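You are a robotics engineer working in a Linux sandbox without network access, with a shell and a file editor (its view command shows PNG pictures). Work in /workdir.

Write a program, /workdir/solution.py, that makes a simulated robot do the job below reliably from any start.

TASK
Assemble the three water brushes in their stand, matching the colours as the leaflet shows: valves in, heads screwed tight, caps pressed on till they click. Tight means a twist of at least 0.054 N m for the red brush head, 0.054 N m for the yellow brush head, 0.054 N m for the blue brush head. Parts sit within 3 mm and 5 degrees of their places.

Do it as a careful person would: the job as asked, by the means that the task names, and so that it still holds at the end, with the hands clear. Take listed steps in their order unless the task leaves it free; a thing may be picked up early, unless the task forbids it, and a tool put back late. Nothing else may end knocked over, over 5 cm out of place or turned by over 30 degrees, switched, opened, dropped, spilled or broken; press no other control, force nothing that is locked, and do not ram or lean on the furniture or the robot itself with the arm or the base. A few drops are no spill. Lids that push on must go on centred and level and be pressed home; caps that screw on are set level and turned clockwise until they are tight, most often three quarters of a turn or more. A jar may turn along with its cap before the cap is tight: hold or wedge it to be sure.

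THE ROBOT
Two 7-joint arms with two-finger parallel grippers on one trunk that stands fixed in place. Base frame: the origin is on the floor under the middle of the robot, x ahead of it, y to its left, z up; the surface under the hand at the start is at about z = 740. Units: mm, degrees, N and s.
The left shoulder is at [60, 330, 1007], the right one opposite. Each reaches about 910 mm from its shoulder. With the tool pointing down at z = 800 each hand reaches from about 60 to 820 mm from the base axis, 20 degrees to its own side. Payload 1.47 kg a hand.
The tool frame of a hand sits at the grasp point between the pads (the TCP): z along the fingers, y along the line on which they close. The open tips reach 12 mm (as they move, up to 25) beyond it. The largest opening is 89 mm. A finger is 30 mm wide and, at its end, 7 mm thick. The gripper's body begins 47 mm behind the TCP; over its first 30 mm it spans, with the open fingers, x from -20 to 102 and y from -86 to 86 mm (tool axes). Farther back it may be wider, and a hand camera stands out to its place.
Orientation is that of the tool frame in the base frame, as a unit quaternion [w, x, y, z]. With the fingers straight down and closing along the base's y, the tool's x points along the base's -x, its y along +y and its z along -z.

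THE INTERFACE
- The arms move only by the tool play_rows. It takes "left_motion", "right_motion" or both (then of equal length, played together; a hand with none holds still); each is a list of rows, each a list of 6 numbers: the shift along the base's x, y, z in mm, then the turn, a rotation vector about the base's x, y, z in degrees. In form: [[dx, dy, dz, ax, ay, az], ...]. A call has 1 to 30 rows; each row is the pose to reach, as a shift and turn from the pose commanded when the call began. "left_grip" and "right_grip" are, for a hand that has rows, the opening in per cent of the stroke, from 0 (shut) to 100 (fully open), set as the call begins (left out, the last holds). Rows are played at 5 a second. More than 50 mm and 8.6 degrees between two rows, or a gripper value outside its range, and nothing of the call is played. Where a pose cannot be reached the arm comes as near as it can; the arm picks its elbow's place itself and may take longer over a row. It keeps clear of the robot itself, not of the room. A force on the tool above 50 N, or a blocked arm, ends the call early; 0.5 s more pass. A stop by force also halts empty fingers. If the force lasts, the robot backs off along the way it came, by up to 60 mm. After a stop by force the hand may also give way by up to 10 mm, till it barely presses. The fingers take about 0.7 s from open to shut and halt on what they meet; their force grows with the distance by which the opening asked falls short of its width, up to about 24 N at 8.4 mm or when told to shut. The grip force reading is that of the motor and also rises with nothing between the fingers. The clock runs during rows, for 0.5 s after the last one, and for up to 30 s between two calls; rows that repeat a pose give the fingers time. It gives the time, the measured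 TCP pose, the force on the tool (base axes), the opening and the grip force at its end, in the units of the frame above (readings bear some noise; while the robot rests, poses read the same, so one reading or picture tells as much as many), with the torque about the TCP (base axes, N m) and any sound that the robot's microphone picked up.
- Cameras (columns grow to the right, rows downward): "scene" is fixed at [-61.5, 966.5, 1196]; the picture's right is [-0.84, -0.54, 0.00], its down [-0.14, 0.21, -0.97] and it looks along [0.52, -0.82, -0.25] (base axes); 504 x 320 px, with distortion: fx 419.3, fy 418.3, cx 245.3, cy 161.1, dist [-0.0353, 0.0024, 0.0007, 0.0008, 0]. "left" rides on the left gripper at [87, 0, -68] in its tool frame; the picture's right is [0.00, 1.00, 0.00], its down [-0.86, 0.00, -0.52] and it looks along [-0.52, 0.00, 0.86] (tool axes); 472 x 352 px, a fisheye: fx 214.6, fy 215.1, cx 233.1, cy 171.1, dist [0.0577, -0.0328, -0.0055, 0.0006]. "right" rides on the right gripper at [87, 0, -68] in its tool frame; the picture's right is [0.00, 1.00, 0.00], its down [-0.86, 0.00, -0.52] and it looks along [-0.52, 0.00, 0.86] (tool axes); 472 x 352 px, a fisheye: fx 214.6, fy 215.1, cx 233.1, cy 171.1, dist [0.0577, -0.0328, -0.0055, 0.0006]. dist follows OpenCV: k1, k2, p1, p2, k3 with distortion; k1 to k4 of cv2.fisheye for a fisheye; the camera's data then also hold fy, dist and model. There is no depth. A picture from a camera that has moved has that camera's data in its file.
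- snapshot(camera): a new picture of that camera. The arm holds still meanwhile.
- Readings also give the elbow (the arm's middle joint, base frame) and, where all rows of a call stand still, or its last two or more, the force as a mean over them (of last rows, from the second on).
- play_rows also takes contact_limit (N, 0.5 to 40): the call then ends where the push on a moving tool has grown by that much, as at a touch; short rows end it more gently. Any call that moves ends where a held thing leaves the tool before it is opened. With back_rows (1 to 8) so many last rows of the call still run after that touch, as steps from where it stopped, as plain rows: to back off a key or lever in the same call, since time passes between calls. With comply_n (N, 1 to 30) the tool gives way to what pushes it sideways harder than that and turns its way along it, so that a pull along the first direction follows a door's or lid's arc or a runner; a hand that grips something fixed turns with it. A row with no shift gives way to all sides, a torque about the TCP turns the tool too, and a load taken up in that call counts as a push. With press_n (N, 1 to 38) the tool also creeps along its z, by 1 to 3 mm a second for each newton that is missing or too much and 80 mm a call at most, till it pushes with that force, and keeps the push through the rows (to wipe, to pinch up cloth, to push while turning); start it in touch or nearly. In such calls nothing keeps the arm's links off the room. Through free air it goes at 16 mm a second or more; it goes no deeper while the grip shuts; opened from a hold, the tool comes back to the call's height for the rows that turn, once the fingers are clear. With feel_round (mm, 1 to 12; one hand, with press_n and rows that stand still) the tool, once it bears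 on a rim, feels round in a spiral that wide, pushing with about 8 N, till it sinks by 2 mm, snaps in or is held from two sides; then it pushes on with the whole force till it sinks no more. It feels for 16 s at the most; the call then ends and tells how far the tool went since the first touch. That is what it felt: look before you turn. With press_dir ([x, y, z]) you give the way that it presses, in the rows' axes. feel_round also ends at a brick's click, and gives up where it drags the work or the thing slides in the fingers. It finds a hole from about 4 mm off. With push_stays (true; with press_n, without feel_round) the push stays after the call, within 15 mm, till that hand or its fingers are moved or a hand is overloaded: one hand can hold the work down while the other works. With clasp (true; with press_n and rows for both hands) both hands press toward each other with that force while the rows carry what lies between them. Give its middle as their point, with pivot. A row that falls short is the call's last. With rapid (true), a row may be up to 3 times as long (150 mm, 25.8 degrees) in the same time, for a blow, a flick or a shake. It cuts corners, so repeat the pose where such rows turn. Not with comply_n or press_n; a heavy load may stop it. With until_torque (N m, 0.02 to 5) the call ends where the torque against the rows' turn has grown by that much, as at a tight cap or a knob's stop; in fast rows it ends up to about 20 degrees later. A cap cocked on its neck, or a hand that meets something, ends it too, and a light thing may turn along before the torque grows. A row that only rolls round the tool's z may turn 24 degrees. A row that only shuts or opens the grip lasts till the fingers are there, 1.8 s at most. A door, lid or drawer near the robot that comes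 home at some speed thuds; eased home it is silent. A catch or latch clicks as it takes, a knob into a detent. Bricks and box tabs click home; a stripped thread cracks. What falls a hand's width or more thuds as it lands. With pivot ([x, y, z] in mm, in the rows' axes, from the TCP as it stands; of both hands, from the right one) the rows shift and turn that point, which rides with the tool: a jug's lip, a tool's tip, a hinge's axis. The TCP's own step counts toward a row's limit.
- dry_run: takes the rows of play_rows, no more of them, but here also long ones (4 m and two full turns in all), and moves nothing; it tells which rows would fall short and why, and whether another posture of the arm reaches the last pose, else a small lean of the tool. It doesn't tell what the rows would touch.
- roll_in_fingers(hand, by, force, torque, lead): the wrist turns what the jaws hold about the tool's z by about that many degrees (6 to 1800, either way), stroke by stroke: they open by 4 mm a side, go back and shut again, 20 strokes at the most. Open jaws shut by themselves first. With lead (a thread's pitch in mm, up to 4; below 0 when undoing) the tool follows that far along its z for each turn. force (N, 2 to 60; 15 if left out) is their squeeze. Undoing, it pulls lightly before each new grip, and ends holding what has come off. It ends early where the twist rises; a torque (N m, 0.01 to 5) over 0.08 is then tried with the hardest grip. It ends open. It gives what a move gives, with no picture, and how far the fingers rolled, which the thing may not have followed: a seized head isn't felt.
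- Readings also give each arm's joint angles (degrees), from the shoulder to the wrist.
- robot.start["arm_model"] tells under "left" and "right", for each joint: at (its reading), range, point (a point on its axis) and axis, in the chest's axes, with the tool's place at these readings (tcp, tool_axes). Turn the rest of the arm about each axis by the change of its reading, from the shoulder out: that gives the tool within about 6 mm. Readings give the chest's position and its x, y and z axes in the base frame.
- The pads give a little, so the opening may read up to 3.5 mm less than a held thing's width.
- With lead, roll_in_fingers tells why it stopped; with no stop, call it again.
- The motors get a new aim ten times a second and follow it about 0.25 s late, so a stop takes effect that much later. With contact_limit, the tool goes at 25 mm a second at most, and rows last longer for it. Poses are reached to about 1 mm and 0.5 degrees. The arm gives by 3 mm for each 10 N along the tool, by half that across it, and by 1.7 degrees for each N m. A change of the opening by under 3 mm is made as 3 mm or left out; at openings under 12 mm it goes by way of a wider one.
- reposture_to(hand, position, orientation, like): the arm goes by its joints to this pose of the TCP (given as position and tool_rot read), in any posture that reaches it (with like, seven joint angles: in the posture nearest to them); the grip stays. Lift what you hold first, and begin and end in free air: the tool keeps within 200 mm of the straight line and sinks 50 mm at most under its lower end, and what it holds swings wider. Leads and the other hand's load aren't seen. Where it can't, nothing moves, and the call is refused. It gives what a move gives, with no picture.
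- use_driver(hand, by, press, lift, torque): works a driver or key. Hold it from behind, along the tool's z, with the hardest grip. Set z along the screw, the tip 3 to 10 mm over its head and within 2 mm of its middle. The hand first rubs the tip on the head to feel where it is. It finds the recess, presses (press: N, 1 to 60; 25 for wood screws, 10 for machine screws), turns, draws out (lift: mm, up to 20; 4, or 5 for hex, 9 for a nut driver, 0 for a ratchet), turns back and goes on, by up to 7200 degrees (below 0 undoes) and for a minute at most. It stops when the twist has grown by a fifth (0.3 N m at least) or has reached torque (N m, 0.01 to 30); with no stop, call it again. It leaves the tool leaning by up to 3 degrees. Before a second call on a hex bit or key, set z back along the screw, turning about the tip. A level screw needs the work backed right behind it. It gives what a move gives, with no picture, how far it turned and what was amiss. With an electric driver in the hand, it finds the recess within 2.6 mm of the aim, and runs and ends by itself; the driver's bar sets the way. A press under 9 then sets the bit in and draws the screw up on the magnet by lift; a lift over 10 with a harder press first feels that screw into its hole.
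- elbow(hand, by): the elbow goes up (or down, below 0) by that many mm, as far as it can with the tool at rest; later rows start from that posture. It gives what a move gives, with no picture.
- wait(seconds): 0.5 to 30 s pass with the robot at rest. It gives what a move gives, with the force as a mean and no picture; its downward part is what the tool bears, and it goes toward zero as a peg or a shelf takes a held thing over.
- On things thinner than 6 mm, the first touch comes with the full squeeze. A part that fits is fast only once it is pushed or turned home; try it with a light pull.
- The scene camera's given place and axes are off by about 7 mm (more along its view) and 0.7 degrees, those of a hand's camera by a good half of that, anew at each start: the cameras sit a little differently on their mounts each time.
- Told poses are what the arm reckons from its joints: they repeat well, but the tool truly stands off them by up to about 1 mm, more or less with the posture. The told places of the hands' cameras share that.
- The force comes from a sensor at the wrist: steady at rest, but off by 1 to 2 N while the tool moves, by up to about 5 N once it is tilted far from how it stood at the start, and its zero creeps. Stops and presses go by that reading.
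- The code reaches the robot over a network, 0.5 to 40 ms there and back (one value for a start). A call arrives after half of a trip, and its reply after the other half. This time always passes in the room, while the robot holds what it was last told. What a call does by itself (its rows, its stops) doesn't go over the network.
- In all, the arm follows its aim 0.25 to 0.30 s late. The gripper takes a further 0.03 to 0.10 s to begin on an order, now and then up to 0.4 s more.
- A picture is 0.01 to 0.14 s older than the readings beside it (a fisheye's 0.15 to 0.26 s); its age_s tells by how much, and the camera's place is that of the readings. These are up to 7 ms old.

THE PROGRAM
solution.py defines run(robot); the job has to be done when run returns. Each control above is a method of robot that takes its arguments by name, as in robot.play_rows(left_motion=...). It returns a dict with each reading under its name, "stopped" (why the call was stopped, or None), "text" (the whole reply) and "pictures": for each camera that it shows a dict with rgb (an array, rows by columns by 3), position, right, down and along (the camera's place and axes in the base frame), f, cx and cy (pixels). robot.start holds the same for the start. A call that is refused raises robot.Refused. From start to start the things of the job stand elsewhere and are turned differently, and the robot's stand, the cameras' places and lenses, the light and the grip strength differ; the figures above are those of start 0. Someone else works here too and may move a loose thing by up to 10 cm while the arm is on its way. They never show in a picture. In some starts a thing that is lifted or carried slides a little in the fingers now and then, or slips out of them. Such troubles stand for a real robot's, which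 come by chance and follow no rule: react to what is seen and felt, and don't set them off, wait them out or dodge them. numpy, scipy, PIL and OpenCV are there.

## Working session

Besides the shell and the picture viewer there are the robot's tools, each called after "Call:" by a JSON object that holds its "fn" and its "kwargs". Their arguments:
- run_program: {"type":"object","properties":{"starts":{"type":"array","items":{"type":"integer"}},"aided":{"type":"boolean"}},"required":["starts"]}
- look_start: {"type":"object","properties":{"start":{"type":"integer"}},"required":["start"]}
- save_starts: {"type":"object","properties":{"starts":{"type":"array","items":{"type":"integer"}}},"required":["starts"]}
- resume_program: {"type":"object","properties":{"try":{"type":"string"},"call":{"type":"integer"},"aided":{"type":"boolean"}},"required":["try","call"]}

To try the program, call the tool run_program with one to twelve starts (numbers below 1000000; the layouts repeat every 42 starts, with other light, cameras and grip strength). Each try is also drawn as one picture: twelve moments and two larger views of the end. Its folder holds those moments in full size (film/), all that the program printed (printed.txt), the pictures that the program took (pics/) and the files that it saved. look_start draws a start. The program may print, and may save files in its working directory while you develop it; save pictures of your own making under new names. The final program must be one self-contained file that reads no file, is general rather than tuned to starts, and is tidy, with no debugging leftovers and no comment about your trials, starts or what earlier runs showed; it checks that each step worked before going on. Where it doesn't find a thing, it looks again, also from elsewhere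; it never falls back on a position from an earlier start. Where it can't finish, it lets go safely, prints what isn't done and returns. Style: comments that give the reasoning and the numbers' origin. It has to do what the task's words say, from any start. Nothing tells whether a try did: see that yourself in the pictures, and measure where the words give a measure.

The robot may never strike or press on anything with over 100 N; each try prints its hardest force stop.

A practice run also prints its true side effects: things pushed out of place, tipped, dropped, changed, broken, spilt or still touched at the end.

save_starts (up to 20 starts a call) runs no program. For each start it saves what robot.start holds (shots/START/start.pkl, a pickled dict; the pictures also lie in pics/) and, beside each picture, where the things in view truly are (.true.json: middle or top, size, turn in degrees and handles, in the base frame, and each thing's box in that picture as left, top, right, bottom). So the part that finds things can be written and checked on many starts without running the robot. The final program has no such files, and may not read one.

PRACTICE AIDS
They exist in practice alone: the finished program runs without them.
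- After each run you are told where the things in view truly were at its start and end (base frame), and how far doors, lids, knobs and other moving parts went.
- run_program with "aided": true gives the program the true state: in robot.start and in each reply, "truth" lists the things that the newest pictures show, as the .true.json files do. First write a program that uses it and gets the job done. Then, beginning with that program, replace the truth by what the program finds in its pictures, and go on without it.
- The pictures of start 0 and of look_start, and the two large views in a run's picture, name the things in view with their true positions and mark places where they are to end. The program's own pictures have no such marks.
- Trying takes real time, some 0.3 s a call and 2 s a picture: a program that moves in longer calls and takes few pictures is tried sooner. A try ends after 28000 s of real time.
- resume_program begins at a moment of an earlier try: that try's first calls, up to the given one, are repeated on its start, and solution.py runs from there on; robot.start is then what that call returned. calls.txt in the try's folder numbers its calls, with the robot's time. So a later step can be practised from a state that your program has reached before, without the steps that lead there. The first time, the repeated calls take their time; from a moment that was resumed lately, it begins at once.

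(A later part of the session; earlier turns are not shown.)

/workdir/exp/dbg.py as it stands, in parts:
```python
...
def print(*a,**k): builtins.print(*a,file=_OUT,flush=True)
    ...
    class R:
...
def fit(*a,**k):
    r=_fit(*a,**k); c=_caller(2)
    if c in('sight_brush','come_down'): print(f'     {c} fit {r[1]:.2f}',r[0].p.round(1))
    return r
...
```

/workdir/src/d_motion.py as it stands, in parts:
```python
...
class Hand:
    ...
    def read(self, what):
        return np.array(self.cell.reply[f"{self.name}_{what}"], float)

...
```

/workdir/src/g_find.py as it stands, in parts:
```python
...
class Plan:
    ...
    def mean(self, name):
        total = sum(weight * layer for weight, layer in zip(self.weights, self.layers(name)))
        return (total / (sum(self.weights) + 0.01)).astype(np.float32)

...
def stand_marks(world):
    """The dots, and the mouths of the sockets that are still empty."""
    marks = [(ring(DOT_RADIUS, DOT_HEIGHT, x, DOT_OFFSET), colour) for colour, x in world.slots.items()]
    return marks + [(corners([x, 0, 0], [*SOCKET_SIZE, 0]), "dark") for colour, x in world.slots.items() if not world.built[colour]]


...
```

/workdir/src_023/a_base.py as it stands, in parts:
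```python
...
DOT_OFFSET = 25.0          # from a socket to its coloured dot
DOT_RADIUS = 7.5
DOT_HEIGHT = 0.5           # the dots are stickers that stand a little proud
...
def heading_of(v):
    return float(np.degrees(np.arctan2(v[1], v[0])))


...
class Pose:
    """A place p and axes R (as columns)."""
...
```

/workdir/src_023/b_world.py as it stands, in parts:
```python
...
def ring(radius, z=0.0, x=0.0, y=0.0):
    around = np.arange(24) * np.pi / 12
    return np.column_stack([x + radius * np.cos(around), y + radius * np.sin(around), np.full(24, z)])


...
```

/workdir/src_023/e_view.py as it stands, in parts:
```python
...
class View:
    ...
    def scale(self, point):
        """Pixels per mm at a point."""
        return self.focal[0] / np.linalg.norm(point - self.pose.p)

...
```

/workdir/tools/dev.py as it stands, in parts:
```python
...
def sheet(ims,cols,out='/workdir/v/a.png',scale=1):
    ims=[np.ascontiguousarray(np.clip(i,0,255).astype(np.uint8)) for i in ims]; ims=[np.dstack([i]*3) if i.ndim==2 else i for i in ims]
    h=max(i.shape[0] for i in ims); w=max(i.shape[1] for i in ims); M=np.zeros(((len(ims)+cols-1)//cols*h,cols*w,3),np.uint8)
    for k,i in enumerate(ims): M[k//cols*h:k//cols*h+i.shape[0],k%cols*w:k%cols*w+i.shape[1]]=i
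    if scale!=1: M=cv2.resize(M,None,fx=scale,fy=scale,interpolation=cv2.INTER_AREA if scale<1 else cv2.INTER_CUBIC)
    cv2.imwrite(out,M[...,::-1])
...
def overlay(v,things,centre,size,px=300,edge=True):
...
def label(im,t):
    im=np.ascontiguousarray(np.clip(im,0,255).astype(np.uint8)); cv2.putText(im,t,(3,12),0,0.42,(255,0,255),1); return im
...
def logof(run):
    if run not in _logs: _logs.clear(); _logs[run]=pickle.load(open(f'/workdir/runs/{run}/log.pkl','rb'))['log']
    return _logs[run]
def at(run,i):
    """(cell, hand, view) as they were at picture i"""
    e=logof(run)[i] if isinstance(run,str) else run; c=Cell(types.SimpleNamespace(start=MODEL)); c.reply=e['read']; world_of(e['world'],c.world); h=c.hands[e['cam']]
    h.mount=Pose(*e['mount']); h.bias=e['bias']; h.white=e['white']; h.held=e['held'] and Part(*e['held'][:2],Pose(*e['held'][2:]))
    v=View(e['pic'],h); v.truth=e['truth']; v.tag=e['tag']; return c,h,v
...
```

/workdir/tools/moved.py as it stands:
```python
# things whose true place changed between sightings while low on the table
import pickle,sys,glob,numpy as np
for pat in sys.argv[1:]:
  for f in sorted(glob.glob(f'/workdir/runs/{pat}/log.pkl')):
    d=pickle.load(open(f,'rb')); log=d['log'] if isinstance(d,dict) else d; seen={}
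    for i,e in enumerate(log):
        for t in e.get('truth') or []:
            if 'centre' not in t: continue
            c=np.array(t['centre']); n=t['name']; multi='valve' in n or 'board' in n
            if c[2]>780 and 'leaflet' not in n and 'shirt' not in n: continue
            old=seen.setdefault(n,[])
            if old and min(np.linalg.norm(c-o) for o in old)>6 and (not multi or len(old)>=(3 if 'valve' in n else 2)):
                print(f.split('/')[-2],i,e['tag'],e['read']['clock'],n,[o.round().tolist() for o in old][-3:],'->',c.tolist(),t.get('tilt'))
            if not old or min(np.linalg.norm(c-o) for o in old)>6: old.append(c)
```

Call:
{"fn": "run_program", "kwargs": {"starts": [9,15,21,23,18,25,26,27,28,29,30,31], "aided": true}}

```text
start 9: the program ran to its end; ended at 1503 s after 923 calls; force stops 0; side effects: none; picture: runs/024_start9/film.png
truly, at the start (base frame, mm): water brush stand middle [646.0, -3.0, 758.0], turned 178.0 degrees; red water brush barrel middle [614.0, 230.0, 768.0], turned -93.0 degrees; flow valve middle [751.0, 446.0, 746.0], turned -4.0 degrees; yellow water brush barrel middle [622.0, 354.0, 768.0], turned -93.0 degrees; flow valve middle [690.0, 318.0, 760.0], turned 178.0 degrees; blue water brush barrel middle [618.0, 292.0, 768.0], turned -93.0 degrees; flow valve middle [705.0, 179.0, 751.0], turned 88.0 degrees; red brush head middle [759.0, -110.0, 758.0], turned 42.0 degrees; red brush cap middle [591.0, -90.0, 759.0], turned 81.0 degrees; yellow brush head middle [605.0, -374.0, 750.0], turned 82.0 degrees; yellow brush cap middle [589.0, -186.0, 759.0], turned 22.0 degrees; blue brush head middle [792.0, -23.0, 750.0], turned -131.0 degrees; blue brush cap middle [709.0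, -350.0, 750.0], turned -63.0 degrees; water brush parts board middle [685.0, -180.0, 748.0], turned -90.0 degrees; water brush parts board middle [647.0, 291.0, 751.0], turned -93.0 degrees
truly, at the end (base frame, mm): water brush stand middle [646.0, -3.0, 758.0], turned 178.0 degrees; red water brush barrel middle [702.0, -9.0, 799.0], turned 176.0 degrees; flow valve middle [590.0, -5.0, 851.0], turned -47.0 degrees; yellow water brush barrel middle [646.0, -7.0, 799.0], turned 178.0 degrees; blue water brush barrel middle [590.0, -5.0, 799.0], turned 178.0 degrees; flow valve middle [646.0, -7.0, 851.0], turned 12.0 degrees; red brush head middle [702.0, -9.0, 867.0], turned -80.0 degrees; red brush cap middle [702.0, -9.0, 890.0], turned -168.0 degrees; yellow brush head middle [605.0, -374.0, 750.0], turned 82.0 degrees; yellow brush cap middle [589.0, -186.0, 759.0], turned 22.0 degrees; blue brush head middle [787.0, -1.0, 749.0], turned -83.0 degrees; blue brush cap middle [709.0, -350.0, 750.0], turned -63.0 degrees; red painting shirt middle [612.0, -487.0, 762.0], its own corners (two of the hem, then the upper outer ends) [[592.0, -529.0, 741.0], [627.0, -494.0, 762.0], [546.0, -571.0, 743.0], [687.0, -519.0, 741.0]], the middle of its top edge [534.0, -387.0, 744.0], 24% lying open; water brush parts board middle [647.0, 291.0, 751.0], turned -93.0 degrees
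8 fast; clock 1503.1 real 2345 cpu 306

start 15: the program ran to its end; ended at 1136 s after 671 calls; force stops 0; side effects: none; picture: runs/024_start15/film.png
truly, at the start (base frame, mm): water brush stand middle [593.0, -45.0, 758.0], turned 15.0 degrees; red water brush barrel middle [622.0, 163.0, 768.0], turned -85.0 degrees; flow valve middle [748.0, 361.0, 746.0], turned -22.0 degrees; yellow water brush barrel middle [611.0, 287.0, 768.0], turned -85.0 degrees; flow valve middle [693.0, 134.0, 760.0], turned 115.0 degrees; blue water brush barrel middle [616.0, 225.0, 768.0], turned -85.0 degrees; flow valve middle [532.0, 176.0, 746.0], turned -78.0 degrees; red brush head middle [569.0, -293.0, 758.0], turned -22.0 degrees; red brush cap middle [642.0, -176.0, 759.0], turned -166.0 degrees; yellow brush head middle [683.0, -259.0, 758.0], turned 106.0 degrees; yellow brush cap middle [635.0, -247.0, 759.0], turned 100.0 degrees; blue brush head middle [578.0, -346.0, 752.0], turned -167.0 degrees; blue brush cap middle [526.0, -203.0, 756.0], turned -129.0 degrees; red painting shirt middle [562.0, -537.0, 762.0], its own corners (two of the hem, then the upper outer ends) [[542.0, -579.0, 741.0], [577.0, -544.0, 762.0], [496.0, -621.0, 743.0], [637.0, -569.0, 741.0]], the middle of its top edge [484.0, -437.0, 744.0], 24% lying open
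truly, at the end (base frame, mm): water brush stand middle [593.0, -45.0, 758.0], turned 15.0 degrees; red water brush barrel middle [538.0, -56.0, 799.0], turned -167.0 degrees; flow valve middle [592.0, -42.0, 851.0], turned 178.0 degrees; yellow water brush barrel middle [592.0, -42.0, 799.0], turned -166.0 degrees; flow valve middle [538.0, -57.0, 851.0], turned 32.0 degrees; blue water brush barrel middle [646.0, -27.0, 799.0], turned -167.0 degrees; flow valve middle [646.0, -26.0, 851.0], turned -155.0 degrees; red brush head middle [538.0, -56.0, 867.0], turned -122.0 degrees; red brush cap middle [538.0, -56.0, 890.0], turned -127.0 degrees; yellow brush head middle [592.0, -41.0, 868.0], turned 151.0 degrees; yellow brush cap middle [592.0, -41.0, 890.0], turned -103.0 degrees; blue brush head middle [646.0, -27.0, 870.0], turned -128.0 degrees; blue brush cap middle [646.0, -27.0, 890.0], turned -80.0 degrees; red painting shirt middle [562.0, -537.0, 762.0], its own corners (two of the hem, then the upper outer ends) [[542.0, -579.0, 741.0], [577.0, -544.0, 762.0], [496.0, -621.0, 743.0], [637.0, -569.0, 741.0]], the middle of its top edge [484.0, -437.0, 744.0], 24% lying open
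12 fast; clock 1135.6 real 1771 cpu 144

start 21: the program ran to its end; ended at 1098 s after 646 calls; force stops 0; side effects: none; picture: runs/024_start21/film.png
truly, at the start (base frame, mm): water brush stand middle [545.0, 26.0, 758.0], turned -44.0 degrees; red water brush barrel middle [588.0, 238.0, 768.0], turned -108.0 degrees; flow valve middle [552.0, 385.0, 751.0], turned 152.0 degrees; yellow water brush barrel middle [626.0, 356.0, 768.0], turned -108.0 degrees; flow valve middle [782.0, 270.0, 746.0], turned 73.0 degrees; blue water brush barrel middle [607.0, 297.0, 768.0], turned -108.0 degrees; flow valve middle [726.0, 353.0, 760.0], turned -174.0 degrees; red brush head middle [517.0, -122.0, 750.0], turned -136.0 degrees; red brush cap middle [666.0, -361.0, 750.0], turned -62.0 degrees; yellow brush head middle [727.0, -176.0, 759.0], turned 38.0 degrees; yellow brush cap middle [603.0, -102.0, 759.0], turned 75.0 degrees; blue brush head middle [591.0, -158.0, 758.0], turned 29.0 degrees; blue brush cap middle [553.0, -251.0, 759.0], turned -45.0 degrees; water brush parts board middle [635.0, 289.0, 751.0], turned -108.0 degrees; water brush parts board middle [635.0, -180.0, 748.0], turned -90.0 degrees; red painting shirt middle [562.0, -487.0, 762.0], its own corners (two of the hem, then the upper outer ends) [[542.0, -529.0, 741.0], [577.0, -494.0, 762.0], [496.0, -571.0, 743.0], [637.0, -519.0, 741.0]], the middle of its top edge [484.0, -387.0, 744.0], 24% lying open
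truly, at the end (base frame, mm): water brush stand middle [545.0, 26.0, 758.0], turned -44.0 degrees; red water brush barrel middle [507.0, 67.0, 799.0], turned -46.0 degrees; flow valve middle [547.0, 29.0, 851.0], turned 17.0 degrees; yellow water brush barrel middle [547.0, 29.0, 799.0], turned -44.0 degrees; flow valve middle [588.0, -10.0, 851.0], turned -134.0 degrees; blue water brush barrel middle [588.0, -10.0, 799.0], turned -45.0 degrees; red brush head middle [507.0, 67.0, 867.0], turned -36.0 degrees; red brush cap middle [507.0, 67.0, 890.0], turned 46.0 degrees; yellow brush head middle [547.0, 29.0, 868.0], turned -120.0 degrees; yellow brush cap middle [547.0, 29.0, 890.0], turned -141.0 degrees; blue brush head middle [588.0, -10.0, 870.0], turned -147.0 degrees; blue brush cap middle [588.0, -10.0, 890.0], turned -115.0 degrees; red painting shirt middle [562.0, -487.0, 762.0], its own corners (two of the hem, then the upper outer ends) [[542.0, -529.0, 741.0], [577.0, -494.0, 762.0], [496.0, -571.0, 743.0], [637.0, -519.0, 741.0]], the middle of its top edge [484.0, -387.0, 744.0], 24% lying open; water brush parts board middle [635.0, 289.0, 751.0], turned -108.0 degrees
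12 fast; clock 1097.9 real 1757 cpu 148

start 23: the program ran to its end; ended at 1085 s after 643 calls; force stops 0; side effects: none; picture: runs/024_start23/film.png
truly, at the start (base frame, mm): water brush stand middle [554.0, -51.0, 758.0], turned 0.0 degrees; red water brush barrel middle [606.0, 168.0, 768.0], turned -90.0 degrees; flow valve middle [612.0, 261.0, 760.0], turned -56.0 degrees; yellow water brush barrel middle [606.0, 292.0, 768.0], turned -90.0 degrees; blue water brush barrel middle [606.0, 230.0, 768.0], turned -90.0 degrees; flow valve middle [715.0, 70.0, 746.0], turned 52.0 degrees; red brush head middle [694.0, -274.0, 759.0], turned 2.0 degrees; red brush cap middle [626.0, -316.0, 759.0], turned -53.0 degrees; yellow brush head middle [623.0, -159.0, 759.0], turned 180.0 degrees; yellow brush cap middle [724.0, -152.0, 759.0], turned -2.0 degrees; blue brush head middle [583.0, -191.0, 759.0], turned 138.0 degrees; blue brush cap middle [591.0, -267.0, 759.0], turned -129.0 degrees; water brush parts board middle [635.0, -230.0, 748.0], turned -90.0 degrees; water brush parts board middle [635.0, 230.0, 751.0], turned -90.0 degrees
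truly, at the end (base frame, mm): water brush stand middle [554.0, -51.0, 758.0], turned 0.0 degrees; red water brush barrel middle [498.0, -47.0, 799.0], turned 177.0 degrees; flow valve middle [498.0, -47.0, 851.0], turned -101.0 degrees; yellow water brush barrel middle [554.0, -47.0, 799.0], turned 178.0 degrees; flow valve middle [610.0, -47.0, 851.0], turned -71.0 degrees; blue water brush barrel middle [610.0, -48.0, 799.0], turned 178.0 degrees; flow valve middle [553.0, -48.0, 851.0], turned 162.0 degrees; red brush head middle [498.0, -47.0, 867.0], turned -73.0 degrees; red brush cap middle [498.0, -47.0, 890.0], turned -153.0 degrees; yellow brush head middle [554.0, -47.0, 868.0], turned -122.0 degrees; yellow brush cap middle [554.0, -47.0, 890.0], turned -75.0 degrees; blue brush head middle [610.0, -48.0, 870.0], turned -106.0 degrees; blue brush cap middle [610.0, -48.0, 890.0], turned -91.0 degrees; red painting shirt middle [562.0, -537.0, 762.0], its own corners (two of the hem, then the upper outer ends) [[542.0, -579.0, 741.0], [577.0, -544.0, 762.0], [496.0, -621.0, 743.0], [637.0, -569.0, 741.0]], the middle of its top edge [484.0, -437.0, 744.0], 24% lying open
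12 fast; clock 1084.7 real 1722 cpu 142

start 18: the program ran to its end; ended at 1293 s after 793 calls; force stops 0; side effects: none; picture: runs/024_start18/film.png
truly, at the start (base frame, mm): water brush stand middle [574.0, -113.0, 758.0], turned -16.0 degrees; red water brush barrel middle [609.0, 66.0, 768.0], turned -92.0 degrees; flow valve middle [772.0, 74.0, 750.0], turned 123.0 degrees; yellow water brush barrel middle [614.0, 190.0, 768.0], turned -92.0 degrees; flow valve middle [526.0, 190.0, 746.0], turned -86.0 degrees; blue water brush barrel middle [611.0, 128.0, 768.0], turned -92.0 degrees; red brush head middle [809.0, -312.0, 750.0], turned -172.0 degrees; red brush cap middle [720.0, -272.0, 759.0], turned -46.0 degrees; yellow brush head middle [617.0, -268.0, 759.0], turned -37.0 degrees; yellow brush cap middle [661.0, -317.0, 759.0], turned -79.0 degrees; blue brush head middle [535.0, -415.0, 759.0], turned -78.0 degrees; blue brush cap middle [563.0, -245.0, 759.0], turned -127.0 degrees; water brush parts board middle [640.0, 127.0, 751.0], turned -92.0 degrees; water brush parts board middle [635.0, -330.0, 748.0], turned -90.0 degrees
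truly, at the end (base frame, mm): water brush stand middle [574.0, -113.0, 758.0], turned -16.0 degrees; red water brush barrel middle [521.0, -93.0, 799.0], turned 161.0 degrees; yellow water brush barrel middle [575.0, -109.0, 799.0], turned 161.0 degrees; blue water brush barrel middle [628.0, -125.0, 799.0], turned 162.0 degrees; red brush head middle [521.0, -93.0, 867.0], turned -154.0 degrees; red brush cap middle [521.0, -93.0, 890.0], turned 149.0 degrees; yellow brush head middle [575.0, -109.0, 868.0], turned -109.0 degrees; yellow brush cap middle [575.0, -109.0, 891.0], turned -1.0 degrees; blue brush head middle [628.0, -125.0, 870.0], turned -123.0 degrees; blue brush cap middle [628.0, -125.0, 890.0], turned 136.0 degrees; red painting shirt middle [562.0, -637.0, 762.0], its own corners (two of the hem, then the upper outer ends) [[542.0, -679.0, 741.0], [577.0, -644.0, 762.0], [496.0, -721.0, 743.0], [637.0, -669.0, 741.0]], the middle of its top edge [484.0, -537.0, 744.0], 24% lying open; water brush parts board middle [635.0, -330.0, 748.0], turned -90.0 degrees
12 fast; clock 1292.8 real 1966 cpu 167

start 25: the program ran to its end; ended at 1211 s after 736 calls; force stops 0; side effects: none; picture: runs/024_start25/film.png
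truly, at the start (base frame, mm): water brush stand middle [536.0, -17.0, 758.0], turned 40.0 degrees; red water brush barrel middle [586.0, 165.0, 768.0], turned -78.0 degrees; flow valve middle [687.0, 190.0, 764.0], turned -3.0 degrees; yellow water brush barrel middle [560.0, 286.0, 768.0], turned -78.0 degrees; flow valve middle [706.0, 251.0, 751.0], turned 130.0 degrees; blue water brush barrel middle [573.0, 226.0, 768.0], turned -78.0 degrees; flow valve middle [694.0, 297.0, 751.0], turned -38.0 degrees; red brush head middle [688.0, -389.0, 750.0], turned 104.0 degrees; red brush cap middle [560.0, -328.0, 759.0], turned 121.0 degrees; yellow brush head middle [554.0, -290.0, 758.0], turned -41.0 degrees; yellow brush cap middle [627.0, -183.0, 759.0], turned 90.0 degrees; blue brush head middle [562.0, -206.0, 758.0], turned -11.0 degrees; blue brush cap middle [626.0, -320.0, 758.0], turned 38.0 degrees; water brush parts board middle [635.0, -230.0, 748.0], turned -90.0 degrees; water brush parts board middle [601.0, 232.0, 751.0], turned -78.0 degrees; red painting shirt middle [562.0, -537.0, 762.0], its own corners (two of the hem, then the upper outer ends) [[542.0, -579.0, 741.0], [576.0, -544.0, 762.0], [495.0, -621.0, 743.0], [636.0, -569.0, 741.0]], the middle of its top edge [484.0, -437.0, 744.0], 24% lying open
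truly, at the end (base frame, mm): water brush stand middle [536.0, -17.0, 758.0], turned 40.0 degrees; red water brush barrel middle [490.0, -50.0, 799.0], turned -142.0 degrees; flow valve middle [576.0, 22.0, 851.0], turned -13.0 degrees; yellow water brush barrel middle [533.0, -14.0, 799.0], turned -141.0 degrees; flow valve middle [490.0, -51.0, 851.0], turned 77.0 degrees; blue water brush barrel middle [576.0, 22.0, 799.0], turned -141.0 degrees; flow valve middle [533.0, -14.0, 851.0], turned -88.0 degrees; red brush head middle [490.0, -50.0, 867.0], turned -69.0 degrees; red brush cap middle [490.0, -50.0, 890.0], turned -167.0 degrees; yellow brush head middle [533.0, -14.0, 868.0], turned 117.0 degrees; yellow brush cap middle [533.0, -14.0, 890.0], turned 166.0 degrees; blue brush head middle [576.0, 22.0, 870.0], turned 144.0 degrees; blue brush cap middle [576.0, 22.0, 890.0], turned 131.0 degrees; red painting shirt middle [562.0, -537.0, 762.0], its own corners (two of the hem, then the upper outer ends) [[542.0, -579.0, 741.0], [576.0, -544.0, 762.0], [495.0, -621.0, 743.0], [636.0, -569.0, 741.0]], the middle of its top edge [484.0, -437.0, 744.0], 24% lying open; water brush parts board middle [601.0, 232.0, 751.0], turned -78.0 degrees
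12 fast; clock 1211.5 real 1910 cpu 174

start 26: the program ran to its end; ended at 977 s after 670 calls; force stops 0; side effects: none; picture: runs/024_start26/film.png
truly, at the start (base frame, mm): water brush stand middle [555.0, 3.0, 758.0], turned -133.0 degrees; red water brush barrel middle [578.0, 226.0, 768.0], turned -110.0 degrees; flow valve middle [686.0, 293.0, 760.0], turned -21.0 degrees; yellow water brush barrel middle [619.0, 342.0, 768.0], turned -110.0 degrees; flow valve middle [528.0, 308.0, 751.0], turned -136.0 degrees; blue water brush barrel middle [599.0, 284.0, 768.0], turned -110.0 degrees; flow valve middle [645.0, 178.0, 760.0], turned 148.0 degrees; red brush head middle [627.0, -281.0, 758.0], turned 65.0 degrees; red brush cap middle [562.0, -128.0, 758.0], turned -1.0 degrees; yellow brush head middle [638.0, -383.0, 750.0], turned 97.0 degrees; yellow brush cap middle [727.0, -153.0, 759.0], turned 7.0 degrees; blue brush head middle [759.0, -225.0, 749.0], turned -11.0 degrees; blue brush cap middle [541.0, -309.0, 759.0], turned -59.0 degrees; water brush parts board middle [635.0, -230.0, 748.0], turned -90.0 degrees; water brush parts board middle [626.0, 274.0, 751.0], turned -110.0 degrees
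truly, at the end (base frame, mm): water brush stand middle [555.0, 3.0, 758.0], turned -133.0 degrees; red water brush barrel middle [577.0, 226.0, 768.0], turned -110.0 degrees; flow valve middle [686.0, 293.0, 760.0], turned -21.0 degrees; yellow water brush barrel middle [619.0, 342.0, 768.0], turned -110.0 degrees; flow valve middle [527.0, 308.0, 751.0], turned -136.0 degrees; blue water brush barrel middle [411.0, 72.0, 747.0], turned 30.0 degrees; flow valve middle [644.0, 178.0, 760.0], turned 148.0 degrees; red brush head middle [627.0, -281.0, 758.0], turned 65.0 degrees; red brush cap middle [562.0, -128.0, 758.0], turned -1.0 degrees; yellow brush head middle [638.0, -383.0, 750.0], turned 97.0 degrees; yellow brush cap middle [727.0, -153.0, 759.0], turned 7.0 degrees; blue brush head middle [759.0, -225.0, 749.0], turned -11.0 degrees; blue brush cap middle [541.0, -309.0, 759.0], turned -59.0 degrees; red painting shirt middle [562.0, -537.0, 762.0], its own corners (two of the hem, then the upper outer ends) [[542.0, -579.0, 741.0], [577.0, -544.0, 762.0], [496.0, -621.0, 743.0], [637.0, -569.0, 741.0]], the middle of its top edge [484.0, -437.0, 744.0], 24% lying open; water brush parts board middle [626.0, 274.0, 751.0], turned -110.0 degrees
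0 fast; clock 977.1 real 1438 cpu 182

start 27: the program ran to its end; ended at 1590 s after 973 calls; force stops 0; side effects: none; picture: runs/024_start27/film.png
truly, at the start (base frame, mm): water brush stand middle [602.0, 63.0, 758.0], turned -21.0 degrees; red water brush barrel middle [641.0, 211.0, 768.0], turned -92.0 degrees; flow valve middle [711.0, 190.0, 760.0], turned 10.0 degrees; yellow water brush barrel middle [646.0, 335.0, 768.0], turned -92.0 degrees; flow valve middle [773.0, 296.0, 760.0], turned -173.0 degrees; blue water brush barrel middle [644.0, 273.0, 768.0], turned -92.0 degrees; flow valve middle [672.0, 178.0, 760.0], turned 100.0 degrees; red brush head middle [617.0, -222.0, 759.0], turned -63.0 degrees; red brush cap middle [670.0, -214.0, 759.0], turned -97.0 degrees; yellow brush head middle [773.0, -255.0, 758.0], turned 122.0 degrees; yellow brush cap middle [741.0, -266.0, 759.0], turned 101.0 degrees; blue brush head middle [779.0, -159.0, 759.0], turned 123.0 degrees; blue brush cap middle [693.0, -261.0, 759.0], turned 138.0 degrees; water brush parts board middle [673.0, 272.0, 751.0], turned -92.0 degrees; red painting shirt middle [612.0, -487.0, 762.0], its own corners (two of the hem, then the upper outer ends) [[592.0, -529.0, 741.0], [627.0, -494.0, 762.0], [546.0, -571.0, 743.0], [687.0, -519.0, 741.0]], the middle of its top edge [534.0, -387.0, 744.0], 24% lying open
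truly, at the end (base frame, mm): water brush stand middle [602.0, 63.0, 758.0], turned -21.0 degrees; red water brush barrel middle [551.0, 87.0, 799.0], turned 157.0 degrees; yellow water brush barrel middle [603.0, 67.0, 799.0], turned 157.0 degrees; blue water brush barrel middle [656.0, 47.0, 799.0], turned 158.0 degrees; red brush head middle [551.0, 87.0, 867.0], turned -149.0 degrees; red brush cap middle [551.0, 87.0, 890.0], turned -137.0 degrees; yellow brush head middle [603.0, 67.0, 868.0], turned -113.0 degrees; yellow brush cap middle [603.0, 67.0, 890.0], turned 122.0 degrees; blue brush head middle [656.0, 47.0, 870.0], turned -100.0 degrees; blue brush cap middle [656.0, 47.0, 890.0], turned -117.0 degrees; red painting shirt middle [612.0, -487.0, 762.0], its own corners (two of the hem, then the upper outer ends) [[592.0, -529.0, 741.0], [627.0, -494.0, 762.0], [546.0, -571.0, 743.0], [687.0, -519.0, 741.0]], the middle of its top edge [534.0, -387.0, 744.0], 24% lying open
12 fast; clock 1590.3 real 2451 cpu 236

start 28: the program ran to its end; ended at 1087 s after 647 calls; force stops 0; side effects: none; picture: runs/024_start28/film.png
truly, at the start (base frame, mm): water brush stand middle [524.0, -2.0, 758.0], turned 111.0 degrees; red water brush barrel middle [613.0, 178.0, 768.0], turned -91.0 degrees; flow valve middle [538.0, 225.0, 751.0], turned -174.0 degrees; yellow water brush barrel middle [616.0, 302.0, 768.0], turned -91.0 degrees; flow valve middle [547.0, 149.0, 760.0], turned 171.0 degrees; blue water brush barrel middle [614.0, 240.0, 768.0], turned -91.0 degrees; flow valve middle [604.0, 209.0, 760.0], turned 156.0 degrees; red brush head middle [638.0, -202.0, 758.0], turned -14.0 degrees; red brush cap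 middle [529.0, -158.0, 759.0], turned -46.0 degrees; yellow brush head middle [562.0, -208.0, 759.0], turned 12.0 degrees; yellow brush cap middle [800.0, -234.0, 750.0], turned 25.0 degrees; blue brush head middle [724.0, -171.0, 758.0], turned -126.0 degrees; blue brush cap middle [546.0, -254.0, 759.0], turned 146.0 degrees; water brush parts board middle [643.0, 239.0, 751.0], turned -91.0 degrees; water brush parts board middle [627.0, -222.0, 748.0], turned -87.0 degrees
truly, at the end (base frame, mm): water brush stand middle [524.0, -2.0, 758.0], turned 111.0 degrees; red water brush barrel middle [540.0, -56.0, 799.0], turned -71.0 degrees; flow valve middle [541.0, -56.0, 851.0], turned -172.0 degrees; yellow water brush barrel middle [520.0, -4.0, 799.0], turned -71.0 degrees; flow valve middle [520.0, -4.0, 851.0], turned 125.0 degrees; blue water brush barrel middle [500.0, 48.0, 799.0], turned -71.0 degrees; flow valve middle [500.0, 49.0, 851.0], turned 110.0 degrees; red brush head middle [540.0, -56.0, 867.0], turned -141.0 degrees; red brush cap middle [540.0, -56.0, 890.0], turned -115.0 degrees; yellow brush head middle [520.0, -4.0, 868.0], turned 179.0 degrees; yellow brush cap middle [520.0, -4.0, 890.0], turned -60.0 degrees; blue brush head middle [500.0, 48.0, 870.0], turned -176.0 degrees; blue brush cap middle [500.0, 48.0, 890.0], turned -136.0 degrees; red painting shirt middle [562.0, -537.0, 762.0], its own corners (two of the hem, then the upper outer ends) [[542.0, -579.0, 741.0], [577.0, -544.0, 762.0], [496.0, -621.0, 743.0], [637.0, -569.0, 741.0]], the middle of its top edge [484.0, -437.0, 744.0], 24% lying open
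12 fast; clock 1086.8 real 1788 cpu 138

start 29: the program ran to its end; ended at 2021 s after 1252 calls; force stops 0; side effects: pen valve0 on the floor; picture: runs/024_start29/film.png
truly, at the start (base frame, mm): water brush stand middle [574.0, 93.0, 758.0], turned 179.0 degrees; red water brush barrel middle [663.0, 222.0, 768.0], turned -84.0 degrees; yellow water brush barrel middle [650.0, 345.0, 768.0], turned -84.0 degrees; flow valve middle [652.0, 252.0, 760.0], turned -67.0 degrees; blue water brush barrel middle [656.0, 284.0, 768.0], turned -84.0 degrees; red brush head middle [689.0, -139.0, 758.0], turned 48.0 degrees; red brush cap middle [644.0, -289.0, 756.0], turned -136.0 degrees; yellow brush head middle [596.0, -235.0, 759.0], turned 20.0 degrees; yellow brush cap middle [691.0, -190.0, 759.0], turned 155.0 degrees; blue brush head middle [545.0, -128.0, 750.0], turned -148.0 degrees; blue brush cap middle [740.0, -209.0, 759.0], turned 48.0 degrees; water brush parts board middle [685.0, 287.0, 751.0], turned -84.0 degrees; red painting shirt middle [612.0, -487.0, 762.0], its own corners (two of the hem, then the upper outer ends) [[592.0, -529.0, 741.0], [627.0, -494.0, 762.0], [546.0, -571.0, 743.0], [687.0, -519.0, 741.0]], the middle of its top edge [534.0, -387.0, 744.0], 24% lying open
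truly, at the end (base frame, mm): water brush stand middle [574.0, 93.0, 758.0], turned 179.0 degrees; red water brush barrel middle [630.0, 88.0, 799.0], turned 178.0 degrees; yellow water brush barrel middle [574.0, 89.0, 799.0], turned 178.0 degrees; blue water brush barrel middle [518.0, 89.0, 799.0], turned 179.0 degrees; red brush head middle [630.0, 88.0, 867.0], turned -76.0 degrees; red brush cap middle [630.0, 88.0, 890.0], turned -135.0 degrees; yellow brush head middle [574.0, 89.0, 868.0], turned -136.0 degrees; yellow brush cap middle [574.0, 89.0, 890.0], turned -124.0 degrees; blue brush head middle [545.0, -128.0, 750.0], turned -148.0 degrees; blue brush cap middle [740.0, -209.0, 759.0], turned 48.0 degrees; red painting shirt middle [612.0, -487.0, 762.0], its own corners (two of the hem, then the upper outer ends) [[592.0, -529.0, 741.0], [627.0, -494.0, 762.0], [546.0, -571.0, 743.0], [687.0, -519.0, 741.0]], the middle of its top edge [534.0, -387.0, 744.0], 24% lying open; water brush parts board middle [685.0, 287.0, 751.0], turned -84.0 degrees
9 fast; clock 2021.2 real 3035 cpu 381

start 30: the program ran to its end; ended at 1141 s after 689 calls; force stops 0; side effects: none; picture: runs/024_start30/film.png
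truly, at the start (base frame, mm): water brush stand middle [530.0, -120.0, 758.0], turned -9.0 degrees; red water brush barrel middle [606.0, 68.0, 768.0], turned -90.0 degrees; yellow water brush barrel middle [606.0, 192.0, 768.0], turned -90.0 degrees; flow valve middle [577.0, 32.0, 760.0], turned -54.0 degrees; blue water brush barrel middle [606.0, 130.0, 768.0], turned -90.0 degrees; red brush head middle [708.0, -384.0, 758.0], turned 176.0 degrees; red brush cap middle [707.0, -261.0, 759.0], turned -10.0 degrees; yellow brush head middle [627.0, -272.0, 758.0], turned -29.0 degrees; yellow brush cap middle [539.0, -444.0, 758.0], turned 33.0 degrees; blue brush head middle [604.0, -312.0, 758.0], turned -85.0 degrees; blue brush cap middle [553.0, -271.0, 759.0], turned 180.0 degrees; water brush parts board middle [635.0, 130.0, 751.0], turned -90.0 degrees; water brush parts board middle [626.0, -343.0, 748.0], turned -87.0 degrees
truly, at the end (base frame, mm): water brush stand middle [621.0, -149.0, 758.0], turned -9.0 degrees; red water brush barrel middle [566.0, -136.0, 799.0], turned 169.0 degrees; flow valve middle [677.0, -153.0, 851.0], turned -38.0 degrees; yellow water brush barrel middle [621.0, -145.0, 799.0], turned 170.0 degrees; flow valve middle [566.0, -136.0, 851.0], turned 167.0 degrees; blue water brush barrel middle [677.0, -153.0, 799.0], turned 169.0 degrees; flow valve middle [621.0, -145.0, 851.0], turned 161.0 degrees; red brush head middle [566.0, -136.0, 867.0], turned -179.0 degrees; red brush cap middle [566.0, -136.0, 890.0], turned 170.0 degrees; yellow brush head middle [621.0, -145.0, 868.0], turned -143.0 degrees; yellow brush cap middle [621.0, -145.0, 890.0], turned 21.0 degrees; blue brush head middle [677.0, -153.0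, 870.0], turned -131.0 degrees; blue brush cap middle [677.0, -153.0, 890.0], turned -101.0 degrees; red painting shirt middle [562.0, -637.0, 762.0], its own corners (two of the hem, then the upper outer ends) [[542.0, -679.0, 741.0], [577.0, -644.0, 762.0], [496.0, -721.0, 743.0], [637.0, -669.0, 741.0]], the middle of its top edge [484.0, -537.0, 744.0], 24% lying open; water brush parts board middle [626.0, -343.0, 748.0], turned -87.0 degrees
12 fast; clock 1140.8 real 1841 cpu 137

start 31: the program ran to its end; ended at 1071 s after 643 calls; force stops 0; side effects: none; picture: runs/024_start31/film.png
truly, at the start (base frame, mm): water brush stand middle [597.0, -15.0, 758.0], turned -18.0 degrees; red water brush barrel middle [606.0, 168.0, 768.0], turned -90.0 degrees; flow valve middle [691.0, 209.0, 760.0], turned -47.0 degrees; yellow water brush barrel middle [606.0, 292.0, 768.0], turned -90.0 degrees; flow valve middle [701.0, 137.0, 760.0], turned 5.0 degrees; blue water brush barrel middle [606.0, 230.0, 768.0], turned -90.0 degrees; flow valve middle [575.0, 393.0, 746.0], turned -143.0 degrees; red brush head middle [537.0, -213.0, 758.0], turned -79.0 degrees; red brush cap middle [725.0, -196.0, 759.0], turned -2.0 degrees; yellow brush head middle [745.0, -348.0, 749.0], turned -52.0 degrees; yellow brush cap middle [543.0, -75.0, 750.0], turned -98.0 degrees; blue brush head middle [730.0, -271.0, 759.0], turned 159.0 degrees; blue brush cap middle [619.0, -164.0, 759.0], turned -7.0 degrees; water brush parts board middle [635.0, 230.0, 751.0], turned -90.0 degrees; water brush leaflet middle [876.0, 48.0, 873.0], turned -89.0 degrees
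truly, at the end (base frame, mm): water brush stand middle [597.0, -15.0, 758.0], turned -18.0 degrees; red water brush barrel middle [544.0, 6.0, 799.0], turned 161.0 degrees; flow valve middle [598.0, -11.0, 851.0], turned -81.0 degrees; yellow water brush barrel middle [598.0, -11.0, 799.0], turned 160.0 degrees; flow valve middle [544.0, 6.0, 851.0], turned -106.0 degrees; blue water brush barrel middle [651.0, -29.0, 799.0], turned 160.0 degrees; flow valve middle [651.0, -29.0, 851.0], turned -174.0 degrees; red brush head middle [544.0, 6.0, 867.0], turned -151.0 degrees; red brush cap middle [544.0, 6.0, 890.0], turned -152.0 degrees; yellow brush head middle [598.0, -11.0, 868.0], turned -35.0 degrees; yellow brush cap middle [598.0, -11.0, 890.0], turned 145.0 degrees; blue brush head middle [651.0, -29.0, 870.0], turned -173.0 degrees; blue brush cap middle [651.0, -29.0, 890.0], turned -135.0 degrees; red painting shirt middle [562.0, -537.0, 762.0], its own corners (two of the hem, then the upper outer ends) [[542.0, -579.0, 741.0], [576.0, -544.0, 762.0], [495.0, -621.0, 743.0], [636.0, -569.0, 741.0]], the middle of its top edge [484.0, -437.0, 744.0], 24% lying open
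12 fast; clock 1071.4 real 1663 cpu 132
```

```bash
cd /workdir; export OMP_NUM_THREADS=1; python tools/sum.py 024; python tools/moved.py '024*' 2>&1 | cut -c1-200 | head -20
```

```text
9: 751 SHOVE; 791 blue head MISS; 843 SHOVE- x2; 843 fingers can't get at blue head; 870 SHOVE- x2; 870 fingers can't get at blue head; 972 SHOVE- x2; 972 fingers can't get at blue head; 993 yellow head MISS; 1092 SHOVE- x2; 1092 fingers can't get at blue head; 1179 SHOVE- x2; 1187 fingers can't get at yellow head; 1205 SHOVE- x2; 1205 fingers can't get at blue head; 1225 SHOVE- x2; 1235 fingers can't get at yellow head; 1333 SHOVE- x2; 1333 fingers can't get at blue head; 1353 SHOVE- x2; 1363 fingers can't get at yellow head; 1383 SHOVE- x2; 1383 fingers can't get at blue head; 1488 Not done: yellow head, blue head, yellow cap, blue cap; 1488 END 1503.1 real 2345 cpu 306
15: 457 LAY; 1123 All three brushes are assembled.; 1123 END 1135.6 real 1771 cpu 144
18: 396 LAY x2; 863 hopoff; 863 right arm took another posture than one that was checked; 984 LAY; 984 SLIP; 984 hopoff; 984 right hand was held up on its way; 1111 SLIP; 1119 yellow cap isn't between fingers; 1279 All three brushes are assembled.; 1279 END 1292.8 real 1966 cpu 167
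21: 194 left hand finds no clear way x2; 1085 All three brushes are assembled.; 1085 END 1097.9 real 1757 cpu 148
23: 1071 All three brushes are assembled.; 1071 END 1084.7 real 1722 cpu 142
25: 432 SHOVE- x2; 439 fingers can't get at valve; 453 valve MISS; 1200 All three brushes are assembled.; 1200 END 1211.5 real 1910 cpu 174
26: 39 calib left False [0. 0. 0.] [0. 0. 0.] x3; 160 calib right False [ 2.84  4.26 -7.62] [0.   0.   0.17]; 298 blue barrel doesn't go in x3; 400 LAY; 532 fingers met something on their way down to red barrel; 545 yellow barrel MISS; 652 blue barrel MISS; 775 fingers met something on their way down to red barrel; 795 fingers met something on their way down to yellow barrel; 804 hopoff; 813 blue barrel has moved; 930 fingers met something on their way down to red barrel; 952 fingers met something on their way down to yellow barrel; 972 blue barrel has moved; 972 Not done: red barrel, yellow barrel, blue barrel, red valve, yellow va; 972 END 977.1 real 1438 cpu 182
27: 739 no head is in sight x6; 1481 no cap is in sight; 1575 All three brushes are assembled.; 1575 END 1590.3 real 2451 cpu 236
28: 504 hopoff x2; 1075 All three brushes are assembled.; 1075 END 1086.8 real 1788 cpu 138
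29: 384 LAY; 384 SLIP; 386 left hand was held up on its way; 386 thud; 453 LAY; 554 valve MISS x6; 1094 no valve is in sight x2; 1293 valve MISS; 1362 no valve is in sight; 1482 valve MISS; 1555 no valve is in sight; 2008 Not done: blue valve, blue head, blue cap; 2008 END 2021.2 real 3035 cpu 381
30: 68 calib right False [ 2.07  1.31 -2.96] [0.   0.   0.46]; 93 calib right False [ 2.18  0.75 -2.64] [0.   0.   0.82]; 1127 All three brushes are assembled.; 1127 END 1140.8 real 1841 cpu 137
31: 1056 All three brushes are assembled.; 1056 END 1071.4 real 1663 cpu 132
024_start15 47 examine 476.4 flow valve [[748.0, 361.0, 746.0], [693.0, 134.0, 760.0], [532.0, 176.0, 746.0]] -> [422.0, 200.0, 746.0] 90
024_start18 41 examine 415.6 flow valve [[772.0, 74.0, 750.0], [526.0, 190.0, 746.0], [738.0, 274.0, 746.0]] -> [422.0, 200.0, 746.0] 90
024_start18 77 survey 991.0 blue brush cap [[563.0, -245.0, 759.0]] -> [511.0, -187.0, 750.0] 90
024_start18 92 survey 1129.0 yellow brush cap [[661.0, -317.0, 759.0]] -> [647.0, -318.0, 773.0] 0
024_start26 47 survey 420.2 blue water brush barrel [[599.0, 284.0, 768.0]] -> [423.0, 160.0, 747.0] 90
024_start26 80 examine 646.3 blue water brush barrel [[599.0, 284.0, 768.0], [423.0, 160.0, 747.0]] -> [411.0, 72.0, 747.0] 90
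024_start27 141 put 1235.7 yellow brush cap [[741.0, -266.0, 759.0]] -> [896.0, -358.0, 750.0] 90
024_start29 41 survey 391.9 flow valve [[782.0, 379.0, 749.0], [652.0, 252.0, 760.0], [656.0, 318.0, 755.0]] -> [-971.0, 1258.0, 6.0] 90
024_start29 50 examine 476.5 flow valve [[652.0, 252.0, 760.0], [656.0, 318.0, 755.0], [-971.0, 1258.0, 6.0]] -> [422.0, 200.0, 746.0] 90
024_start30 19 survey 100.0 water brush stand [[530.0, -120.0, 758.0]] -> [621.0, -149.0, 758.0] 0
024_start9 59 examine 786.4 blue brush head [[792.0, -23.0, 750.0]] -> [787.0, -1.0, 749.0] 90
```

```bash
cd /workdir; export OMP_NUM_THREADS=1; head -60 runs/024_start26/trace.txt | grep -v "  pic" | cut -c1-300; cat > exp/c1.py <<'E'
exec(open('/workdir/tools/dev.py').read())
run='024_start26'; L=logof(run); ims=[]
for i in list(range(7))+[21,22,23,24,25]:
    c,h,v=at(run,i); w=at(run,3 if i<21 else 24)[0].world
    ims.append(label(overlay(v,[(stand_marks(w),w.stand)],w.stand.p,260,230),f'{i} {v.tag}'))
    print(i,w.stand.p,heading_of(w.stand.R[:,0]),w.slots,h.white,v.rgb.mean())
sheet(ims,6)
E
python exp/c1.py
```

```text
   calib left False [0. 0. 0.] [0. 0. 0.]
   calib left False [0. 0. 0.] [0. 0. 0.]
   calib left False [0. 0. 0.] [0. 0. 0.]
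   calib right False [ 2.84  4.26 -7.62] [0.   0.   0.17]
   calib right True [ 0.57  3.66 -8.11] [0.   0.   0.31]
STOCK 192.4 stand [557.   1. 776.] boards 2 clutter 18 ['red head [ 613. -273.  759.]', 'blue head [ 762. -206.  750.]', 'blue cap [ 540. -309.  759.]', 'yellow head [ 622. -385.  749.]', 'blue barrel [607. 282. 764.]', 'yellow barrel [628. 340. 765.]', 'red cap [ 562. -128.  759.]', 'valve [694. 29
EXAMINE blue barrel left t=192.4 [607. 282. 764.]
   examined blue barrel [600.3 281.2 765.6] [ 0.92 -0.35  0.15] err [ 1.3 -2.8 -2.4] tilt 81/90
PICK blue barrel left t=226.3 pitch 70 side 1 tip [-2.25 70.  ] open 29.0 merit 1.26 tilt 11
     come_down fit 0.57 [552.4 297.9 758.2]
PUT blue barrel blue t=239.1
     held 0.15 [-0.   0.3 -0.4] 0.9 err [ 2.5 -1.7  1.7] tilt 1/9
     sight_brush fit 0.84 [561.6  -5.7 776. ]
     held 0.38 [-0.   1.1 -0.4] 0.9 err [ 2.1 -1.2  1.5] tilt 1/10
     sight_brush fit 0.87 [562.9  -7.7 776. ]
   home [510.4 -35.3 827.3]
0 [564.74   0.92 776.  ] 46.69065466690813 {'red': 56.0, 'yellow': 0.0, 'blue': -56.0} [1. 1. 1.] 121.7950552934001
1 [564.74   0.92 776.  ] 46.69065466690813 {'red': 56.0, 'yellow': 0.0, 'blue': -56.0} [1. 1. 1.] 124.12499799370826
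2 [564.74   0.92 776.  ] 46.69065466690813 {'red': 56.0, 'yellow': 0.0, 'blue': -56.0} [1. 1. 1.] 117.36211358821264
3 [564.74   0.92 776.  ] 46.69065466690813 {'red': 56.0, 'yellow': 0.0, 'blue': -56.0} [1.1  1.03 0.87] 125.42863620313302
4 [564.74   0.92 776.  ] 46.69065466690813 {'red': 56.0, 'yellow': 0.0, 'blue': -56.0} [1.1  1.03 0.87] 107.70107858243452
5 [564.74   0.92 776.  ] 46.69065466690813 {'red': 56.0, 'yellow': 0.0, 'blue': -56.0} [1.1  1.03 0.87] 121.42135938302516
6 [564.74   0.92 776.  ] 46.69065466690813 {'red': 56.0, 'yellow': 0.0, 'blue': -56.0} [1.1  1.03 0.87] 103.9400479904982
21 [564.34   0.94 776.  ] 46.89214147111452 {'red': 56.0, 'yellow': 0.0, 'blue': -56.0} [1.1  1.03 0.87] 126.91126572932717
22 [564.34   0.94 776.  ] 46.89214147111452 {'red': 56.0, 'yellow': 0.0, 'blue': -56.0} [1.1  1.03 0.87] 128.4214978171546
23 [564.34   0.94 776.  ] 46.89214147111452 {'red': 56.0, 'yellow': 0.0, 'blue': -56.0} [1.1  1.03 0.87] 128.8925550526451
24 [564.34   0.94 776.  ] 46.89214147111452 {'red': 56.0, 'yellow': 0.0, 'blue': -56.0} [1. 1. 1.] 141.30637880392914
25 [564.34   0.94 776.  ] 46.89214147111452 {'red': 56.0, 'yellow': 0.0, 'blue': -56.0} [1. 1. 1.] 155.76648168656908
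```

View /workdir/v/a.png

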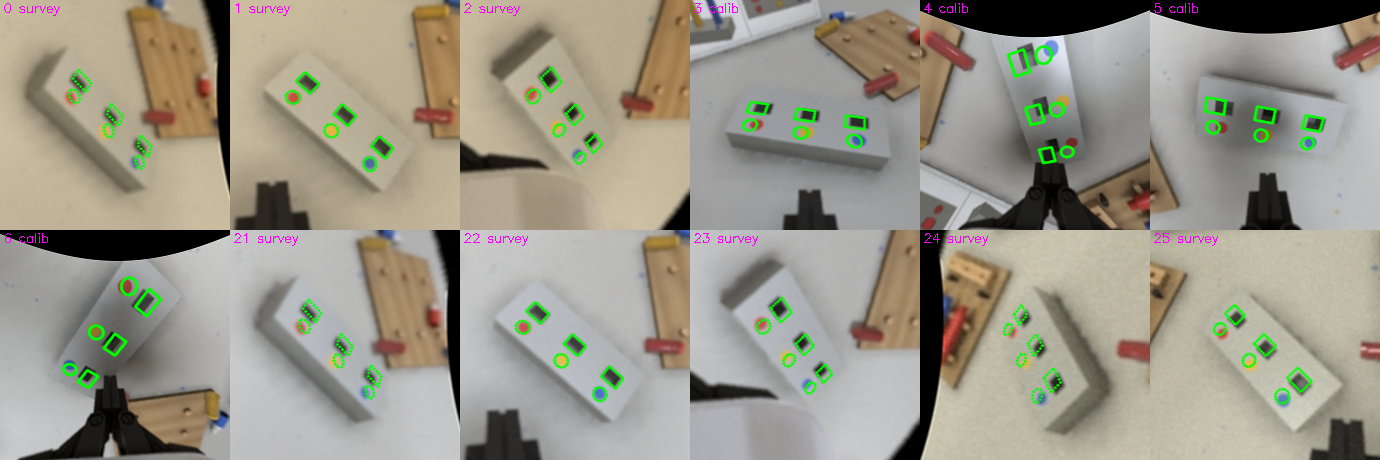

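```bash
cd /workdir; export OMP_NUM_THREADS=1; cat > exp/c2.py <<'E'
exec(open('/workdir/tools/dev.py').read())
run='024_start26'; L=logof(run); ims=[]
c,h,_=at(run,3); w=c.world; white=h.white
for i in range(7):
    _,hh,v=at(run,i); hh.white=white; out=[]
    pose,s=fit(stand_marks(w),w.stand,[v],[8,8,8,0,0,3],reach=min(13,10*v.scale(w.stand.p)))
    for colour,x in w.slots.items():
        for st in (w.stand,pose):
            dot=Pose(st([x,DOT_OFFSET,DOT_HEIGHT]),st.R)
            seen,support=fit([(ring(DOT_RADIUS),colour)],dot,[v],[8,8,0,0,0,0],reach=min(13,8*v.scale(dot.p)) if st is w.stand else 3)
            out.append(round(support,2))
        out.append(f'm{float(v.at(colour,seen.p)):.2f}')
        if i>2: ims.append(overlay(v,[([(ring(DOT_RADIUS),colour)],seen)],seen.p,40,110))
    print(i,round(s,2),pose.p-w.stand.p,out)
sheet(ims,12)
E
python exp/c2.py
```

```text
0 0.91 [ 0.3  -0.35 -7.13] [0.66, 0.77, 'm1.00', 0.73, 0.89, 'm0.88', 0.75, 0.95, 'm1.00']
1 0.95 [ 2.54 -2.54 -8.77] [0.8, 0.91, 'm1.00', 0.6, 0.81, 'm1.00', 0.84, 0.96, 'm1.00']
2 0.96 [ -1.12  -3.95 -12.57] [0.72, 0.96, 'm1.00', 0.56, 0.71, 'm1.00', 0.73, 0.98, 'm1.00']
3 0.97 [ 0.21 -7.44 -4.86] [0.86, 0.99, 'm1.00', 0.8, 0.96, 'm1.00', 0.94, 1.0, 'm1.00']
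4 0.23 [-5.23 -1.37 -9.03] [0.48, 1.0, 'm1.00', 0.46, 0.07, 'm1.00', 0.48, 0.0, 'm0.00']
5 0.98 [ -7.13  -3.81 -10.48] [0.5, 0.95, 'm1.00', 0.49, 0.9, 'm1.00', 0.54, 0.99, 'm1.00']
6 0.98 [-2.77  0.86 -9.69] [0.47, 1.0, 'm1.00', 0.45, 0.91, 'm1.00', 0.47, 1.0, 'm1.00']
```

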